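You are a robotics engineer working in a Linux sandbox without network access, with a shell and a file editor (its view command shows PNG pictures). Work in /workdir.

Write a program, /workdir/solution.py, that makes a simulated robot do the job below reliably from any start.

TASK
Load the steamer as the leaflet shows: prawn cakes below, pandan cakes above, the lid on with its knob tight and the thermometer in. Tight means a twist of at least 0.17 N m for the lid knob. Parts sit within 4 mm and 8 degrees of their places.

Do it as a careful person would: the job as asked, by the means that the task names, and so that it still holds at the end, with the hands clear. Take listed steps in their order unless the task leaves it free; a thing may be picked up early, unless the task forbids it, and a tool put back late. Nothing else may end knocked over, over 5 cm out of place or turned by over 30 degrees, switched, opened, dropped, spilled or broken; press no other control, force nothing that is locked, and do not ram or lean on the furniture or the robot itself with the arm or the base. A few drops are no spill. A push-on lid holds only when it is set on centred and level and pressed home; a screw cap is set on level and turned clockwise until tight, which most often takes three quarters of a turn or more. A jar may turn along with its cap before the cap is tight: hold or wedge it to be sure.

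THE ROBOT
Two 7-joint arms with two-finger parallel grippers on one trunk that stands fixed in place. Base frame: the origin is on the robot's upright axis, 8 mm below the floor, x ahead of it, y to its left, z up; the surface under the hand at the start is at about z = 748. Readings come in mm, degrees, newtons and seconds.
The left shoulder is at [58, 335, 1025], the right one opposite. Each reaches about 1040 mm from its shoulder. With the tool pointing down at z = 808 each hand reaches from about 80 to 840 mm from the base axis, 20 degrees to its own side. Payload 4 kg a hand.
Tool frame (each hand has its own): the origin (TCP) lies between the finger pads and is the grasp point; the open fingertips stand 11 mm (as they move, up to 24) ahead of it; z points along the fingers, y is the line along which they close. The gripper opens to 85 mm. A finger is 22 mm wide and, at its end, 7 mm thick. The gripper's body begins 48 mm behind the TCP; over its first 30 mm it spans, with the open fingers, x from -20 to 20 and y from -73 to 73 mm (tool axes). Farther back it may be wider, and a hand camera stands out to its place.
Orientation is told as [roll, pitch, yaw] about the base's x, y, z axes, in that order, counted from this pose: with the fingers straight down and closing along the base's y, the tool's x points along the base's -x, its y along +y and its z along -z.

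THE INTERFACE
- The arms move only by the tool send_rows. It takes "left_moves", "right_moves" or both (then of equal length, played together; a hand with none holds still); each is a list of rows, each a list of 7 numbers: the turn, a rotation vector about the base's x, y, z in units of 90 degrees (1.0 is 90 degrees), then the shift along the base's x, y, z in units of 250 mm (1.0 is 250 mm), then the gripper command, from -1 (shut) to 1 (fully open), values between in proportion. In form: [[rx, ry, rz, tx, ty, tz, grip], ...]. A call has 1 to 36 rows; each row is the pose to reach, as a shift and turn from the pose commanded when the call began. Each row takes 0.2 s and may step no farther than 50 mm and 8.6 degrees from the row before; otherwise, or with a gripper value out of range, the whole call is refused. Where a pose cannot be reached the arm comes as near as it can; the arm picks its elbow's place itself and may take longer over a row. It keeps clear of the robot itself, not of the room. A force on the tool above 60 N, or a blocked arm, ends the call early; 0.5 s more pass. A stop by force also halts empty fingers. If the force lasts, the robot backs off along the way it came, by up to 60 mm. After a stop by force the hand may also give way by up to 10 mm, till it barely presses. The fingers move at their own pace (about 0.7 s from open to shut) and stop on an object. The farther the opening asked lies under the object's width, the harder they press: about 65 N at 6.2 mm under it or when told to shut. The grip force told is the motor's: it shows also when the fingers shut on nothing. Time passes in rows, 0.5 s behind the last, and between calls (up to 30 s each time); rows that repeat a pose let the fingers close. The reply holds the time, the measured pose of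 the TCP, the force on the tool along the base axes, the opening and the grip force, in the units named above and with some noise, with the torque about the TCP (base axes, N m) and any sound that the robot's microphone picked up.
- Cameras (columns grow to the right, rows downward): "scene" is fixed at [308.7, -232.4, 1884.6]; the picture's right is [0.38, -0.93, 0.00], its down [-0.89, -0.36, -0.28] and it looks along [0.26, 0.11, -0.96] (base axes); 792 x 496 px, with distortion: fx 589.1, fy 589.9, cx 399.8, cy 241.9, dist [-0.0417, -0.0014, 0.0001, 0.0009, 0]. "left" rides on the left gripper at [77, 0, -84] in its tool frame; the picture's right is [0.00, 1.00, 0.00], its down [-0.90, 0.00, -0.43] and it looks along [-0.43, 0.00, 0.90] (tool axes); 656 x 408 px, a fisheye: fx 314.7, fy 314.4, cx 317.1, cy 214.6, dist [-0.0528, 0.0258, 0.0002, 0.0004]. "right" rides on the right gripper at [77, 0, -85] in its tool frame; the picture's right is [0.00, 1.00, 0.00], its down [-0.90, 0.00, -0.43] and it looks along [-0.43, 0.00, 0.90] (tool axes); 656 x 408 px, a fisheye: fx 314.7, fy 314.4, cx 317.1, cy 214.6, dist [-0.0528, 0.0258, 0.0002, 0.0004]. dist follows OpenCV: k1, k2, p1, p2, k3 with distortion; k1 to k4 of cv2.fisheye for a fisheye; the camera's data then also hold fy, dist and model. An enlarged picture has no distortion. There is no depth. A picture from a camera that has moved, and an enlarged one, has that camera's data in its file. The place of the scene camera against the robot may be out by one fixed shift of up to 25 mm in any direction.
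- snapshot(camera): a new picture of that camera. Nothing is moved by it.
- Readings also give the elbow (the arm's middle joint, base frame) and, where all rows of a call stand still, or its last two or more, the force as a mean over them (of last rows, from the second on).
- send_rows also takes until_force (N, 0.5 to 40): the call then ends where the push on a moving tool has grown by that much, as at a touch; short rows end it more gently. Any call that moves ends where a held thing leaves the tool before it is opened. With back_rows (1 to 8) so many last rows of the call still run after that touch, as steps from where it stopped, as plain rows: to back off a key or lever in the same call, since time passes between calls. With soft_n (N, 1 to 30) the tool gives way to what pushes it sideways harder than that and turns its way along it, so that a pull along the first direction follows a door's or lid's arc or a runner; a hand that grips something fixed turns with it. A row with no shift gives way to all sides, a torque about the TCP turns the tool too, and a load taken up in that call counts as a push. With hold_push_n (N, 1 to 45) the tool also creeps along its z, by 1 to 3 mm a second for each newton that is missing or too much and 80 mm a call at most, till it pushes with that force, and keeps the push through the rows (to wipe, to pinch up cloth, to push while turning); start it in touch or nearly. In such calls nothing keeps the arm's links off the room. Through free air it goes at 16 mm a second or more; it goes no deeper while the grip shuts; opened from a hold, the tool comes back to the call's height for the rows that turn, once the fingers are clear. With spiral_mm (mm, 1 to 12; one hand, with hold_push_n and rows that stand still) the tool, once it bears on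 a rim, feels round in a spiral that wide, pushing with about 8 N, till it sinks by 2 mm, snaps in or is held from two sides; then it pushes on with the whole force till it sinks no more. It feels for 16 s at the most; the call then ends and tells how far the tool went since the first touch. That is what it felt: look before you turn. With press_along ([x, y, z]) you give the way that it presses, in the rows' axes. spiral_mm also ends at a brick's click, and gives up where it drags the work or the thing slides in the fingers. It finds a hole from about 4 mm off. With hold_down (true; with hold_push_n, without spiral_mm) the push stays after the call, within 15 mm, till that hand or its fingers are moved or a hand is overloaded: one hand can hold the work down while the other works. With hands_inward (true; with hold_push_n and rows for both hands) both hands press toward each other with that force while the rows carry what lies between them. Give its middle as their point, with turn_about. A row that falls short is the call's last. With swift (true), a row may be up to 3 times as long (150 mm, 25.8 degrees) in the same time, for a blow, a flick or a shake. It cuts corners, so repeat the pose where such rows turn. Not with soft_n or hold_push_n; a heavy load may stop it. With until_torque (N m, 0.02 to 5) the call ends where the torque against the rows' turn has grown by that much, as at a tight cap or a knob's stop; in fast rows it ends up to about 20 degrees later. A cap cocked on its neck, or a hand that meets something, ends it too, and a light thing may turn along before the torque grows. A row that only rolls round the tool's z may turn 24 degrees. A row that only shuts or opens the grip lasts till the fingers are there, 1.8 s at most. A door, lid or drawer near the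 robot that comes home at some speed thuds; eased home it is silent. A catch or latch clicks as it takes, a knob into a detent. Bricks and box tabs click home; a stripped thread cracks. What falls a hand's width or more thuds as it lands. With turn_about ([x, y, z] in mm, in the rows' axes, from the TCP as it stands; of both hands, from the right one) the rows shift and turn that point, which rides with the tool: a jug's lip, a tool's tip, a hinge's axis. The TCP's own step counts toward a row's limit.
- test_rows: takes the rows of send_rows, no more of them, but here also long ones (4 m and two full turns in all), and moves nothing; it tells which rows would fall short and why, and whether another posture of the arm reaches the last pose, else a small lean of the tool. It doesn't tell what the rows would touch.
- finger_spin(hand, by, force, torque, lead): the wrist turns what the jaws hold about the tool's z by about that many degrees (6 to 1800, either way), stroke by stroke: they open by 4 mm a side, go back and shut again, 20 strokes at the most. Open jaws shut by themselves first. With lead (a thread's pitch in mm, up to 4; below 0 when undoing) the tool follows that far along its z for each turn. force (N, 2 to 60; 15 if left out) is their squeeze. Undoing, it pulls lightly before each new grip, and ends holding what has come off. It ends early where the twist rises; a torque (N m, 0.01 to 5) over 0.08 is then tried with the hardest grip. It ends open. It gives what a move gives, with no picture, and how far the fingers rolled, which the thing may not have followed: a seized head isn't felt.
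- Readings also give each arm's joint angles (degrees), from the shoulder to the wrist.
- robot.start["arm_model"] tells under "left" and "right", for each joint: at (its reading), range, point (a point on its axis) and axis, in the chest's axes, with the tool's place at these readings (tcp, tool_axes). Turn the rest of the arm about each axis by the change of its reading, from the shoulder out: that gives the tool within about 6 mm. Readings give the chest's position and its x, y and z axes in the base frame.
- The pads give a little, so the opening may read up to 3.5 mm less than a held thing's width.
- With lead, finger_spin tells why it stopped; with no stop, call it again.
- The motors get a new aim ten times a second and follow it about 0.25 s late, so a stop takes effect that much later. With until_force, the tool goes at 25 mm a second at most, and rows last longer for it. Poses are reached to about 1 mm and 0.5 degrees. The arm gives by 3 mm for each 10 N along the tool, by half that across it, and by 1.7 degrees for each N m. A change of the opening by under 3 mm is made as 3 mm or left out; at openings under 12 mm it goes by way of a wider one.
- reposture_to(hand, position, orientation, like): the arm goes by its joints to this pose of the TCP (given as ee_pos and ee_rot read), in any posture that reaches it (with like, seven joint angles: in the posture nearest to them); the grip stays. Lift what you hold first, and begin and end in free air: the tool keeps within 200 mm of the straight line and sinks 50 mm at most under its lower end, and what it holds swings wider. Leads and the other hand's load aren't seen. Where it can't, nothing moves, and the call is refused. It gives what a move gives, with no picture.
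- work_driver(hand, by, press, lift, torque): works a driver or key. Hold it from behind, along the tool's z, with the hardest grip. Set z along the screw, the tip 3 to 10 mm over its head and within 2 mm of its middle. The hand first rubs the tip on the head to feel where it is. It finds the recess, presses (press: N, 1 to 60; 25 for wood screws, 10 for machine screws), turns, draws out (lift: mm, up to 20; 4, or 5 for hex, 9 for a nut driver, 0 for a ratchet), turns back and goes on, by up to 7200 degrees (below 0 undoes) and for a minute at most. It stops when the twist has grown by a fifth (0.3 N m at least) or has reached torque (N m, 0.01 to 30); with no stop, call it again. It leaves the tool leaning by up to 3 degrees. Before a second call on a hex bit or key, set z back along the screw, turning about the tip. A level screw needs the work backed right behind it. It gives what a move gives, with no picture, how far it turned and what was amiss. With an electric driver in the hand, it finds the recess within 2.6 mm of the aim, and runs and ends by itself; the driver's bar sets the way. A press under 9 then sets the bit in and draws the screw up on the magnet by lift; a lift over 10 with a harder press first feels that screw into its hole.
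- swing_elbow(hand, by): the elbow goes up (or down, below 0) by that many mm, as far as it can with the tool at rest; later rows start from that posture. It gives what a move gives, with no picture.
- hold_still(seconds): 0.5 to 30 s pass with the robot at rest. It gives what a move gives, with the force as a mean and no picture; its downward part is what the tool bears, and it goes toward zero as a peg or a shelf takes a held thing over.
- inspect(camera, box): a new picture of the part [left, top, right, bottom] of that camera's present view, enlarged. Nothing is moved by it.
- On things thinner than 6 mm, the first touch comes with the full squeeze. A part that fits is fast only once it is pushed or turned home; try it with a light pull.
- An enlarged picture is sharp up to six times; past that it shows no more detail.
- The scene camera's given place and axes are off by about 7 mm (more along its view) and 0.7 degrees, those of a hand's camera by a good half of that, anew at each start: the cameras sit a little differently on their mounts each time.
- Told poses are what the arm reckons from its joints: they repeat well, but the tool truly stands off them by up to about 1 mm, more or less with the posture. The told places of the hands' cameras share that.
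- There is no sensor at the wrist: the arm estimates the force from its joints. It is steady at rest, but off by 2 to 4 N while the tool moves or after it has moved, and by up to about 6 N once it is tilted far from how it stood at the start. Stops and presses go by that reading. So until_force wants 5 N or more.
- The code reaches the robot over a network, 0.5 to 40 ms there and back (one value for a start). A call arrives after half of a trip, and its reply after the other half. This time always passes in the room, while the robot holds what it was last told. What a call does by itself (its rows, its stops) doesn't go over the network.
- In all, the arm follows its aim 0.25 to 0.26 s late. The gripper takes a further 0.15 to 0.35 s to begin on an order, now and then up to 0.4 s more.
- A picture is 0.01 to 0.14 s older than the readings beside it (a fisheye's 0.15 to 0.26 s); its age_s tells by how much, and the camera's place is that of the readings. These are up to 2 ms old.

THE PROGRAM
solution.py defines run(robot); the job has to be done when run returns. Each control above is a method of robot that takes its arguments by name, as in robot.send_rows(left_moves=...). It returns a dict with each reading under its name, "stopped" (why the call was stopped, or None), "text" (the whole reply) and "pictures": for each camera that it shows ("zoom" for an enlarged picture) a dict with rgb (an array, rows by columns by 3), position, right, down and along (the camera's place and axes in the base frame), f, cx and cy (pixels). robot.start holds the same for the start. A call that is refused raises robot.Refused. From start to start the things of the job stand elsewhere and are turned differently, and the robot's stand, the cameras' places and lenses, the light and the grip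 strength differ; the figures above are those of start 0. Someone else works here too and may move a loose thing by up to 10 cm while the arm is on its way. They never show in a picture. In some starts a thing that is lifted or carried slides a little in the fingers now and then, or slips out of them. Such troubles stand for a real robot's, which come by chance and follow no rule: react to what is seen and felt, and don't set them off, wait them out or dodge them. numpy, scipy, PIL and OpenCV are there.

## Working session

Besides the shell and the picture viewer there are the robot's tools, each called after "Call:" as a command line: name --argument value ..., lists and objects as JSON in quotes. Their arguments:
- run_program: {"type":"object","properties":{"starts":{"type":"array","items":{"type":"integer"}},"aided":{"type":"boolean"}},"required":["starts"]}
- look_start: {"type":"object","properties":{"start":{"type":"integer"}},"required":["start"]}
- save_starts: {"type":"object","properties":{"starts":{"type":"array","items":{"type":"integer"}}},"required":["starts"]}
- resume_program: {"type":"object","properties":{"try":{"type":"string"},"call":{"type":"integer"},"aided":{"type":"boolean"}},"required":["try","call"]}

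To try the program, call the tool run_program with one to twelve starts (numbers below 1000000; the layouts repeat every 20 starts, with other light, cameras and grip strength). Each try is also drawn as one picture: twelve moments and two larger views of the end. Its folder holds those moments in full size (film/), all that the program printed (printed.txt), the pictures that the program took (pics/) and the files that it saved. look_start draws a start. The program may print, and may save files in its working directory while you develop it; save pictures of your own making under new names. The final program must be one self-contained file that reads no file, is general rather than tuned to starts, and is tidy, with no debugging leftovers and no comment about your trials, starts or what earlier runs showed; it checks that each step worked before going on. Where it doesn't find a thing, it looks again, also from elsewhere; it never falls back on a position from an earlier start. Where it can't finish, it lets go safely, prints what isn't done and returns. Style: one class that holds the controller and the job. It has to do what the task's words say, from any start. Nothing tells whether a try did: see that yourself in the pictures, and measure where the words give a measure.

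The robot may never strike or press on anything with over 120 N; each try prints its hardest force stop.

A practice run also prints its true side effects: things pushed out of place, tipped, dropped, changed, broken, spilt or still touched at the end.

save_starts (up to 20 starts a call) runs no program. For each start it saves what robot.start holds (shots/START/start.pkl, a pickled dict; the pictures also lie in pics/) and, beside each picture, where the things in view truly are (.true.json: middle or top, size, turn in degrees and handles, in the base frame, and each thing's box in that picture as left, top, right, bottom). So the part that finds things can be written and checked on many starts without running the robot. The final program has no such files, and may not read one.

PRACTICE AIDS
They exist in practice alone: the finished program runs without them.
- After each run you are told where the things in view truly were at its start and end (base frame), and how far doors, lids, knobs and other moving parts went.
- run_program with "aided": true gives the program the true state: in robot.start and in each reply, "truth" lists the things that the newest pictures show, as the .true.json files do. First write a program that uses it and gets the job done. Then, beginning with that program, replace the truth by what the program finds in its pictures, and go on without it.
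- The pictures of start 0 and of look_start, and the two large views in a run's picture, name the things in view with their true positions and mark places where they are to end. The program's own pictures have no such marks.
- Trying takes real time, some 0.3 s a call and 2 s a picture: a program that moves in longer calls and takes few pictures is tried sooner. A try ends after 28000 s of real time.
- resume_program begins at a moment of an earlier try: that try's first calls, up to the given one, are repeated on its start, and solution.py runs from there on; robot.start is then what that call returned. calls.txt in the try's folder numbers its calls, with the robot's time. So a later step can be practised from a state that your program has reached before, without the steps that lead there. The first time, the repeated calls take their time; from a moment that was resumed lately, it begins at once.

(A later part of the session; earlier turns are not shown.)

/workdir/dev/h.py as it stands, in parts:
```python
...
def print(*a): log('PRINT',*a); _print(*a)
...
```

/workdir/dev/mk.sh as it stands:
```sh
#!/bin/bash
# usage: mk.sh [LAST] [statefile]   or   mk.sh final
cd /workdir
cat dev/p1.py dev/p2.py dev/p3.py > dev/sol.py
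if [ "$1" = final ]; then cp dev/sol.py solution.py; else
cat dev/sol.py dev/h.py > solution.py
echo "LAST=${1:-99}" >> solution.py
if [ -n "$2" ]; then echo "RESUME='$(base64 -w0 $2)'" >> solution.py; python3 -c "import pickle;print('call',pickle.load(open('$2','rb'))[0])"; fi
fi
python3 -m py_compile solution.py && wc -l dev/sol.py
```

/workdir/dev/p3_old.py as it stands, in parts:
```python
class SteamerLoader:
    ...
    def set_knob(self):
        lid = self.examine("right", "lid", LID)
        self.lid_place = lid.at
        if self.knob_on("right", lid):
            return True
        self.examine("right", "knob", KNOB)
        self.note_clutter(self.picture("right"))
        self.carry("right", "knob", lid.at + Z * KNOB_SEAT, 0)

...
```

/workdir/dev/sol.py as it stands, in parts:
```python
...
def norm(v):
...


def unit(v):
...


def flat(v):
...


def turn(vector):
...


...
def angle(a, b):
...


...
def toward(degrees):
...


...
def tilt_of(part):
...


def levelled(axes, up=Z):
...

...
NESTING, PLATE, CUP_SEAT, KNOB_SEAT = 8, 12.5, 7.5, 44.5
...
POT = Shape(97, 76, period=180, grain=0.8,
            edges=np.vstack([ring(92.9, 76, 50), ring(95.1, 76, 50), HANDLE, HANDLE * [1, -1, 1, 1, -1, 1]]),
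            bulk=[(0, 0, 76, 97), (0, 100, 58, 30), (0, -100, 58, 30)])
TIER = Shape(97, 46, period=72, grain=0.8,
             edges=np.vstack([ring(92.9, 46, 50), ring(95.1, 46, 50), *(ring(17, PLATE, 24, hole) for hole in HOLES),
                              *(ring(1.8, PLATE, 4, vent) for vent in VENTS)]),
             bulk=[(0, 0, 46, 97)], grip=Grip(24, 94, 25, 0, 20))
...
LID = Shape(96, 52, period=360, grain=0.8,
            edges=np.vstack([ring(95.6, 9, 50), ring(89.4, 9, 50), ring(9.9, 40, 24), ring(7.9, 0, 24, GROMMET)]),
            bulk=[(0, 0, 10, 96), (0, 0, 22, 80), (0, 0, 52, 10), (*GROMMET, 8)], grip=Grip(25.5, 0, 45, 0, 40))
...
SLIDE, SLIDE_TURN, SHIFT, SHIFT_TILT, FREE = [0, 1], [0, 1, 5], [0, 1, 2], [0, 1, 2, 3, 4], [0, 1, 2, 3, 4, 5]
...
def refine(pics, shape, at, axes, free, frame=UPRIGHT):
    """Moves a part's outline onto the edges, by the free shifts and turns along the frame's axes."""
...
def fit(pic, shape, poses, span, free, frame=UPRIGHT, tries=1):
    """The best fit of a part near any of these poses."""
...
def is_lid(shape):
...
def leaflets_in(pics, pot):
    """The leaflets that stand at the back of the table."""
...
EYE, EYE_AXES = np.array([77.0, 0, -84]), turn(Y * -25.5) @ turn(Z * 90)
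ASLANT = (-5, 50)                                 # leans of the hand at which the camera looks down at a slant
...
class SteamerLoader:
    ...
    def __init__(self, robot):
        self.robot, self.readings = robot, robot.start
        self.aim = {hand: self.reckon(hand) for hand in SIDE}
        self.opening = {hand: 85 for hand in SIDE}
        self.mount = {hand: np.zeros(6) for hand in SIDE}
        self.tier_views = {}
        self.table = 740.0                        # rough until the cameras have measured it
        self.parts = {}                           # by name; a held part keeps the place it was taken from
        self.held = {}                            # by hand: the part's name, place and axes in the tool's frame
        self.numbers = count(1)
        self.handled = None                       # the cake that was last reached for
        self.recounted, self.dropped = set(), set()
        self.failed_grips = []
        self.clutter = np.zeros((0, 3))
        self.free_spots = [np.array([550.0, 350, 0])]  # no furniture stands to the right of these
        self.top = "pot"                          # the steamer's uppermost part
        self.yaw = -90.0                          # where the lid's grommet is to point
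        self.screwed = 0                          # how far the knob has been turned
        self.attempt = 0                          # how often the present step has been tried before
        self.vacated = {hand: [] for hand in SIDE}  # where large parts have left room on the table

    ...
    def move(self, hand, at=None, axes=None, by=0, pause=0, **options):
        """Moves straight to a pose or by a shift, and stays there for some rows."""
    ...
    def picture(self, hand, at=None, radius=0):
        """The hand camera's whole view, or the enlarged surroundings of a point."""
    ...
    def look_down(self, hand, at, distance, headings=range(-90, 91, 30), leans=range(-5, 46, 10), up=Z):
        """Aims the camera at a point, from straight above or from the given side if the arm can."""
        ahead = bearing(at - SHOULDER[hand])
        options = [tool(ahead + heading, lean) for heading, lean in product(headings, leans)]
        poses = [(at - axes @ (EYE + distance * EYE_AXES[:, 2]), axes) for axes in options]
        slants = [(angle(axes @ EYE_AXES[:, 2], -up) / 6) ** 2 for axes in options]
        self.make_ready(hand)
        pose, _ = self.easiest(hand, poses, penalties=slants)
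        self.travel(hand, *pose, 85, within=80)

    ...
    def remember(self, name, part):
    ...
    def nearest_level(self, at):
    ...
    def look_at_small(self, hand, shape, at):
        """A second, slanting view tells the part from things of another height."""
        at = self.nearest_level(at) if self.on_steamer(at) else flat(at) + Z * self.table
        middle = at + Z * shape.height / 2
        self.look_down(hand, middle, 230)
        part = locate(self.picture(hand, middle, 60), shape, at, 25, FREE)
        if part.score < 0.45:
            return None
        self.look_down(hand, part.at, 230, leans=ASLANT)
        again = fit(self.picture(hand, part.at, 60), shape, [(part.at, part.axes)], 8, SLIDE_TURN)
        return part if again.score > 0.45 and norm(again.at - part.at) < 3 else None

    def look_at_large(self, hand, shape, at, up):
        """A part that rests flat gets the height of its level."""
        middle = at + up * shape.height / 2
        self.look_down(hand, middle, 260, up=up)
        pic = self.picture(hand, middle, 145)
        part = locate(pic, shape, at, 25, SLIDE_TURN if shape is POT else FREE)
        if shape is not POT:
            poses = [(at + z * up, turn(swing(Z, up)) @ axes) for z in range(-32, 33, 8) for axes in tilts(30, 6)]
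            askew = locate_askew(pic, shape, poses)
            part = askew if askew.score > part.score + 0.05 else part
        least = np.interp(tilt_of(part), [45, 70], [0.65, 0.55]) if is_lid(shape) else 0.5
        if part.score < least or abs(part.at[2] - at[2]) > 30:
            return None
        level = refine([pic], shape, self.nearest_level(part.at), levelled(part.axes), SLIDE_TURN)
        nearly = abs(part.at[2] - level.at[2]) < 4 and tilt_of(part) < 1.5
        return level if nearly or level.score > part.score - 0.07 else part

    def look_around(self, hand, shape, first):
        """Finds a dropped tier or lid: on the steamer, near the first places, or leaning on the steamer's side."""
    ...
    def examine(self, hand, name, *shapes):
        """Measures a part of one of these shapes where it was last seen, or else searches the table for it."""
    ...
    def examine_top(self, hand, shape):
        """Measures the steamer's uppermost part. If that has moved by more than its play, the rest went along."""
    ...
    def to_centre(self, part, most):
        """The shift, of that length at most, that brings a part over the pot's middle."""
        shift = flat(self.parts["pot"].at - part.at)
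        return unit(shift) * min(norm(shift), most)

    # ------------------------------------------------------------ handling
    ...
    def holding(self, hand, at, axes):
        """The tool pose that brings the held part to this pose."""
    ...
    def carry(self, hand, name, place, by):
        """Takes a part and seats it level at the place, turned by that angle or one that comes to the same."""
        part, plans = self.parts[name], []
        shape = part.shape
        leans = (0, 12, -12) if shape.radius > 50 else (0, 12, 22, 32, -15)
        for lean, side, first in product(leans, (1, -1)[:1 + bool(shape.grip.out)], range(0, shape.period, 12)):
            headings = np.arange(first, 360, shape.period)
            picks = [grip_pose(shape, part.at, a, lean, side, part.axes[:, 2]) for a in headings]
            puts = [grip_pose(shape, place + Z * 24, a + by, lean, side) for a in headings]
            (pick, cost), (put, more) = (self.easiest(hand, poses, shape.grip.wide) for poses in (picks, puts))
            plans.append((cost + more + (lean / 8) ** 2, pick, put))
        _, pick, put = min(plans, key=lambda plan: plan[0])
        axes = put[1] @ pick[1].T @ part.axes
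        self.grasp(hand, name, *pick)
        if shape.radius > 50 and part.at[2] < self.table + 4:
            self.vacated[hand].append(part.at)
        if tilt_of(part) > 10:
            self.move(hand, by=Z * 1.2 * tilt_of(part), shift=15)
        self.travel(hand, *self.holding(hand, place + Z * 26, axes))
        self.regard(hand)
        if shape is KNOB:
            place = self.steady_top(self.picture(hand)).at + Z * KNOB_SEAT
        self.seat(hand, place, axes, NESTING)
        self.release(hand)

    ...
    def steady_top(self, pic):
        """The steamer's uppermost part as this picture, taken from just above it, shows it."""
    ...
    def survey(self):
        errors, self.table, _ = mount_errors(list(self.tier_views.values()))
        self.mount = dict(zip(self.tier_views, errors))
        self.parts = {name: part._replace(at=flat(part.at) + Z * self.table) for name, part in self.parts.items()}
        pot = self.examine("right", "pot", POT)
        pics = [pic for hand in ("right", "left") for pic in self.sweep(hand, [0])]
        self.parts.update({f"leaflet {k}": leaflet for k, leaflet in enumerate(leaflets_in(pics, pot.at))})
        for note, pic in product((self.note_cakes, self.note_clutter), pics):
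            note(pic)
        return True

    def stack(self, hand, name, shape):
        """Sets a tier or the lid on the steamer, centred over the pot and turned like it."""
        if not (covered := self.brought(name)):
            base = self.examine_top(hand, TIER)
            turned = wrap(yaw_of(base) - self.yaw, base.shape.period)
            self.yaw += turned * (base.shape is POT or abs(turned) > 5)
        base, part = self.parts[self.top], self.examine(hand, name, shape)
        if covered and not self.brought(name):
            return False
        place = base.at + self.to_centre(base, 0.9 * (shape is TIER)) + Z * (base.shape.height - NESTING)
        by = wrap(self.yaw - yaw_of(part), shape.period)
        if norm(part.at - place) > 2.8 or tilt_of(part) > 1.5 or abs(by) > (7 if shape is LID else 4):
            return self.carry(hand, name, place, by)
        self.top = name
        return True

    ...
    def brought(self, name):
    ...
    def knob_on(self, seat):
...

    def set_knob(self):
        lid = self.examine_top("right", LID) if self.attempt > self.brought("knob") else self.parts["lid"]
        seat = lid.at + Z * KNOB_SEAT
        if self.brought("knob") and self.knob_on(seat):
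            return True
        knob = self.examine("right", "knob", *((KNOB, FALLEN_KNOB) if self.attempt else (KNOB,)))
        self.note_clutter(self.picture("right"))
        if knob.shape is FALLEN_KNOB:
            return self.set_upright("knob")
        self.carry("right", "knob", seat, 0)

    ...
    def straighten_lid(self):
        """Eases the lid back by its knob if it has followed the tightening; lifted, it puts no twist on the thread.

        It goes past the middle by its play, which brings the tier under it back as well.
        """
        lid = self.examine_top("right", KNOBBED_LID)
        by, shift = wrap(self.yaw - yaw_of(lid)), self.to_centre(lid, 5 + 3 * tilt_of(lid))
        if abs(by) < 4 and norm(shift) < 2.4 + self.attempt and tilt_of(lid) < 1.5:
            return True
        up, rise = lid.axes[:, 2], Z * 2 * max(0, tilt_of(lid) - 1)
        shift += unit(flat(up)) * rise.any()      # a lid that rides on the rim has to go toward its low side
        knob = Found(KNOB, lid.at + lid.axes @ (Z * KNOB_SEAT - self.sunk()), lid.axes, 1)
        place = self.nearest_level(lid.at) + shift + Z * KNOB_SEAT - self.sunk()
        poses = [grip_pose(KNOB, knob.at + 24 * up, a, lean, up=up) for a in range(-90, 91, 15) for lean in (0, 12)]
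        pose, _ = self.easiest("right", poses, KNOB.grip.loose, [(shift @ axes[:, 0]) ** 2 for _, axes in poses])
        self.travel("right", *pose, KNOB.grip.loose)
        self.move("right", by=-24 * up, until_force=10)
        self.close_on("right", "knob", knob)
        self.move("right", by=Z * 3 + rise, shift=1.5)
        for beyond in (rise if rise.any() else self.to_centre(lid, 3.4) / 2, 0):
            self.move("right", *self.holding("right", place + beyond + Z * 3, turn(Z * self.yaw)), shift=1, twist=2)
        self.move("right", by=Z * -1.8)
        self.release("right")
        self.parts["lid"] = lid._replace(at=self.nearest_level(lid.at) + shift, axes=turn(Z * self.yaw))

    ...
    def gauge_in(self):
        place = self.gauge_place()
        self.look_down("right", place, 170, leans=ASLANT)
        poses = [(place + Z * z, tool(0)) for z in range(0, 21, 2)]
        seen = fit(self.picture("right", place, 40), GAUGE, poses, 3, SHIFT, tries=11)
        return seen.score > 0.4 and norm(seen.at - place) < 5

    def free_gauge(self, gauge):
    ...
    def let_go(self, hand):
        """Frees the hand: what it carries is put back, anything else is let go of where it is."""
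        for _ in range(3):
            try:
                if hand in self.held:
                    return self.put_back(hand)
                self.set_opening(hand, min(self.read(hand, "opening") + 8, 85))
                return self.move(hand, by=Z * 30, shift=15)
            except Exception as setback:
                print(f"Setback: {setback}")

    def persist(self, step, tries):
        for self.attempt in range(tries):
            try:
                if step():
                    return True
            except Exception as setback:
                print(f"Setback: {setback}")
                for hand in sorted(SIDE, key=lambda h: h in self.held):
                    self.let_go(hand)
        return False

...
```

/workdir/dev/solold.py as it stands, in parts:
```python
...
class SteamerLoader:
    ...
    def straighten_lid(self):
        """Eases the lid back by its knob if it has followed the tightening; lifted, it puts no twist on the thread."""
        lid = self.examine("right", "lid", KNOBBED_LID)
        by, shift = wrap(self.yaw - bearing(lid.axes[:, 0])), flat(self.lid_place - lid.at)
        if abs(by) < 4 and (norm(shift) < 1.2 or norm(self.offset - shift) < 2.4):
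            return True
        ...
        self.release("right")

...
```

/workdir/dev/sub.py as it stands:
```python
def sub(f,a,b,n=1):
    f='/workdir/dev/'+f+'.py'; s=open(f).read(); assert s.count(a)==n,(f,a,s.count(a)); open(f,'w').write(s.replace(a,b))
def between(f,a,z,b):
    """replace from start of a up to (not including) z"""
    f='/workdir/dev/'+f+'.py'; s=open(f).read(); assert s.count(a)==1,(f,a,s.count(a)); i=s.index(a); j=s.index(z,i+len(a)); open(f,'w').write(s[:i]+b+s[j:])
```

```bash
cd /workdir/dev; for p in p1 p2 p3; do cp $p.py ${p}_v9.py; done
cat > ed.py <<'EOF'
from sub import *
# A
sub('p3','''        self.yaw = -90.0                          # where the lid's grommet is to point
''','''        self.axis = 0 * Z                         # the pot's place as the right hand has measured it
        self.yaw = -90.0                          # where the lid's grommet is to point
''')
sub('p3','''        shift = flat(self.parts["pot"].at - part.at)
        return unit(shift) * min(norm(shift), most)
''','''        pot = self.parts["pot"].at
        shift = flat((self.axis if norm(self.axis - pot) < 3.5 else pot) - part.at)
        return unit(shift) * min(norm(shift), most)
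''')
sub('p3','''        pot = self.examine("right", "pot", POT)
        pics =''','''        self.axis = self.examine("right", "pot", POT).at
        pics =''')
sub('p3','leaflets_in(pics, pot.at)','leaflets_in(pics, self.axis)')
sub('p3','0.9 * (shape is TIER))','0.9 * (shape is base.shape))')
sub('p3','''lifted, it puts no twist on the thread.

        It goes past the middle by its play, which brings the tier under it back as well.
        """
''','''lifted, it puts no twist on the thread."""
''')
sub('p3','norm(shift) < 2.4 + self.attempt','norm(shift) < 3 + self.attempt / 2')
sub('p3','''        shift += unit(flat(up)) * rise.any()      # a lid that rides on the rim has to go toward its low side
''','''        shift += unit(flat(up)) if rise.any() else -shift / 4  # a lid that rides on the rim goes toward its low side
''')
sub('p3','''        for beyond in (rise if rise.any() else self.to_centre(lid, 3.4) / 2, 0):
            self.move("right", *self.holding("right", place + beyond + Z * 3, turn(Z * self.yaw)), shift=1, twist=2)
''','''        for above in (Z * 3 + rise, Z * 3):
            self.move("right", *self.holding("right", place + above, turn(Z * self.yaw)), shift=1, twist=2)
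''')
# B
sub('p3','''        return seen.score > 0.4 and norm(seen.at - place) < 5
''','''        return seen.score > 0.4 and norm(flat(seen.at - place)) < 5 and seen.at[2] < place[2] + 4.5
''')
# C
between('p3','    def set_knob(self):','        knob = self.examine("right", "knob"','''    def set_knob(self):
        if self.brought("knob") and self.knob_on(self.parts["lid"].at + Z * KNOB_SEAT):
            return True
        lid = self.examine_top("right", LID) if self.attempt else self.parts["lid"]
''')
sub('p3','self.carry("right", "knob", seat, 0)','self.carry("right", "knob", lid.at + Z * KNOB_SEAT, 0)')
sub('p3','place = self.steady_top(self.picture(hand)).at + Z * KNOB_SEAT','place = self.remember("lid", self.steady_top(self.picture(hand))).at + Z * KNOB_SEAT')
between('p3','        least = np.interp(tilt_of(part), [45, 70]','        nearly = abs(','''        level = refine([pic], shape, self.nearest_level(part.at), levelled(part.axes), SLIDE_TURN)
        least = np.interp(tilt_of(part), [45, 70], [0.65, 0.55]) if is_lid(shape) else 0.5
        if part.score < 0.3 or max(part.score, level.score) < least or abs(part.at[2] - at[2]) > 30:
            return None
''')
# D
between('p3','''        if part.score < 0.45:
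            return None
        self.look_down(hand, part.at, 230, leans=ASLANT)''','''
    def look_at_large''','''        side = Z
        for _ in range(2 if part.score > 0.45 else 0):
            self.look_down(hand, part.at, 230, leans=ASLANT, up=side)
            pic = self.picture(hand, part.at, 60)
            again = fit(pic, shape, [(part.at, part.axes)], 8, SLIDE_TURN)
            if again.score > 0.45 and norm(again.at - part.at) < 3:
                return part
            side = unit(pic["position"] - part.at) * [-1, -1, 1]
''')
sub('p3','''"""A second, slanting view tells the part from things of another height."""''','''"""A slanting view, from one side or else from the other, tells the part from things of another height."""''')
sub('p3','''        self.vacated = {''','''        self.askance = 0 * Z                      # after a setback, things are looked at from a little aside
        self.vacated = {''')
sub('p3','angle(axes @ EYE_AXES[:, 2], -up)','angle(axes @ EYE_AXES[:, 2], -up - self.askance)')
sub('p3','''    def persist(self, step, tries):
''','''    def persist(self, step, tries):
        self.askance = 0 * Z
''')
sub('p3','''                print(f"Setback: {setback}")
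                for hand in sorted(''','''                print(f"Setback: {setback}")
                self.askance = 0.15 * toward(137 * self.attempt)
                for hand in sorted(''')
EOF
python3 ed.py && ./mk.sh && python3 unused.py; awk 'length>120' sol.py; sed -n 175,215p p1.py
```

```text
1596 dev/sol.py
once ['__init__']
shadow angle a
shadow swing a
shadow toward a
shadow ring a
shadow line a
shadow gauge_contour side
shadow gauge_contour r
shadow gauge_contour s
shadow turned_contour r
shadow turned_contour k
shadow turned_contour side
shadow turned_contour a
shadow genexpr r
shadow genexpr k
shadow project side
shadow ray side
shadow in_sight x
shadow in_sight y
shadow genexpr k
shadow refine k
shadow ring_colours r
shadow tilts a
shadow leaning x
shadow leaning y
shadow lying a
shadow fit_turned a
shadow leaflets_in x
shadow leaflets_in y
shadow leaflets_in a
shadow misfit x
shadow waypoints a
shadow wrist_of hand
shadow overreach hand
shadow strain hand
shadow hand_points x
shadow hand_points y
shadow gaps_to side
shadow grip_pose side
shadow __init__ hand
shadow read hand
shadow pose hand
shadow reckon hand
shadow play hand
shadow play a
shadow move hand
shadow set_opening hand
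shadow grips hand
shadow route hand
shadow travel hand
shadow park hand
shadow unwind hand
shadow make_ready hand
shadow easiest hand
shadow picture hand
shadow look_down hand
shadow sweep hand
shadow sweep x
shadow sweep y
shadow look_closely hand
shadow look_at_small hand
shadow look_at_small side
shadow look_at_large hand
shadow look_around hand
shadow likely_places hand
shadow spot hand
shadow examine hand
shadow examine_top hand
shadow in_hand hand
shadow hold hand
shadow part_with hand
shadow holding hand
shadow close_on hand
shadow grasp hand
shadow regard hand
shadow seat hand
shadow release hand
shadow set_down hand
shadow put_back hand
shadow put_back a
shadow carry hand
shadow carry side
shadow carry a
shadow grip_across hand
shadow grip_across x
shadow set_upright hand
shadow genexpr a
shadow view_tier hand
shadow survey hand
shadow survey k
shadow stack hand
shadow fill hand
shadow plan_cake hand
shadow plan_cake a
shadow picking hand
shadow picking a
shadow putting hand
shadow putting a
shadow load_cake hand
shadow find_cakes hand
shadow check_tier hand
shadow tighten hand
shadow round_knob a
shadow straighten_lid a
shadow insertion a
shadow free_gauge a
shadow stand_back hand
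shadow let_go hand
shadow persist hand
attrs set()
             bulk=[(0, 0, 46, 97)], grip=Grip(24, 94, 25, 0, 20))
CUP = Shape(24, 26, period=12, grain=0.3,
            edges=np.vstack([ring(23.35, 26, 60), ring(21.75, 26, 48)]), contour=cup_contour,
            bulk=[(0, 0, 26, 24)], grip=Grip(14.5, 0, 62, 45, 54))
LID = Shape(96, 52, period=360, grain=0.8,
            edges=np.vstack([ring(95.6, 9, 50), ring(89.4, 9, 50), ring(9.9, 40, 24), ring(7.9, 0, 24, GROMMET)]),
            bulk=[(0, 0, 10, 96), (0, 0, 22, 80), (0, 0, 52, 10), (*GROMMET, 8)], grip=Grip(25.5, 0, 45, 0, 40))
KNOBBED_LID = LID._replace(edges=np.vstack([LID.edges[LID.edges[:, 2] < 40], ring(15.9, 66, 36)]),
                           bulk=LID.bulk + [(0, 0, 69, 18)])
KNOB = Shape(18, 24, period=12, grain=0.3,
             edges=ring(15.9, 24, 60), contour=partial(belly, radius=16.8, z=12.2, bend=0, points=28),
             bulk=[(0, 0, 24, 18)], grip=Grip(9, 0, 50, 30, 48))
GAUGE = Shape(17, 36, period=12, grain=0.7,
              edges=NO_EDGES, contour=gauge_contour, rests=[(6, 0), (40, 180), (16.2, 90), (17.3, 118)],
              bulk=[(0, 0, 0, 17)], grip=Grip(0, 0, 46, 28, 42))
STEM_GRIP = Grip(20, 0, 12, 0, 14)
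FALLEN_CUP = fallen(CUP, [(15.5, -20), (15.5, -14.1), (19.6, -14), (22.9, -10.6), (23.6, -4.4), (23.6, 6)],
                    [(13.4, -20), (22, 6)], np.linspace(0, 180, 14))
FALLEN_KNOB = fallen(KNOB, [(11, -18), (11, -11), (17, -6), (17, 4), (16, 6)], [], range(60, 181, 15))
LEAFLET = Shape(210, 265, period=360, grain=3,
                edges=np.vstack([line(BOARD[k - 1], BOARD[k], 30) for k in range(4)]),
                bulk=[(x, y, min(2 * x, 265), 14) for x in range(10, 200, 20) for y in range(-200, 201, 20)])

# Which of three shifts and three turns a fit may change.
SLIDE, SLIDE_TURN, SHIFT, SHIFT_TILT, FREE = [0, 1], [0, 1, 5], [0, 1, 2], [0, 1, 2, 3, 4], [0, 1, 2, 3, 4, 5]


# ---------------------------------------------------------------- pictures

def fisheye_stretch(pic, off_axis):
    return 1 + sum(k * off_axis ** (2 * i + 2) for i, k in enumerate(pic["dist"]))


def project(pic, points):
    """Pixels of points, as complex numbers: column + i row."""
    d = points - pic["position"]
    side, depth = d @ pic["right"] + 1j * (d @ pic["down"]), d @ pic["along"]
    if pic.get("model") == "fisheye":
        off_axis = np.arctan2(abs(side), depth)
        side = side / (abs(side) + 1e-9) * off_axis * fisheye_stretch(pic, off_axis)
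    else:
```

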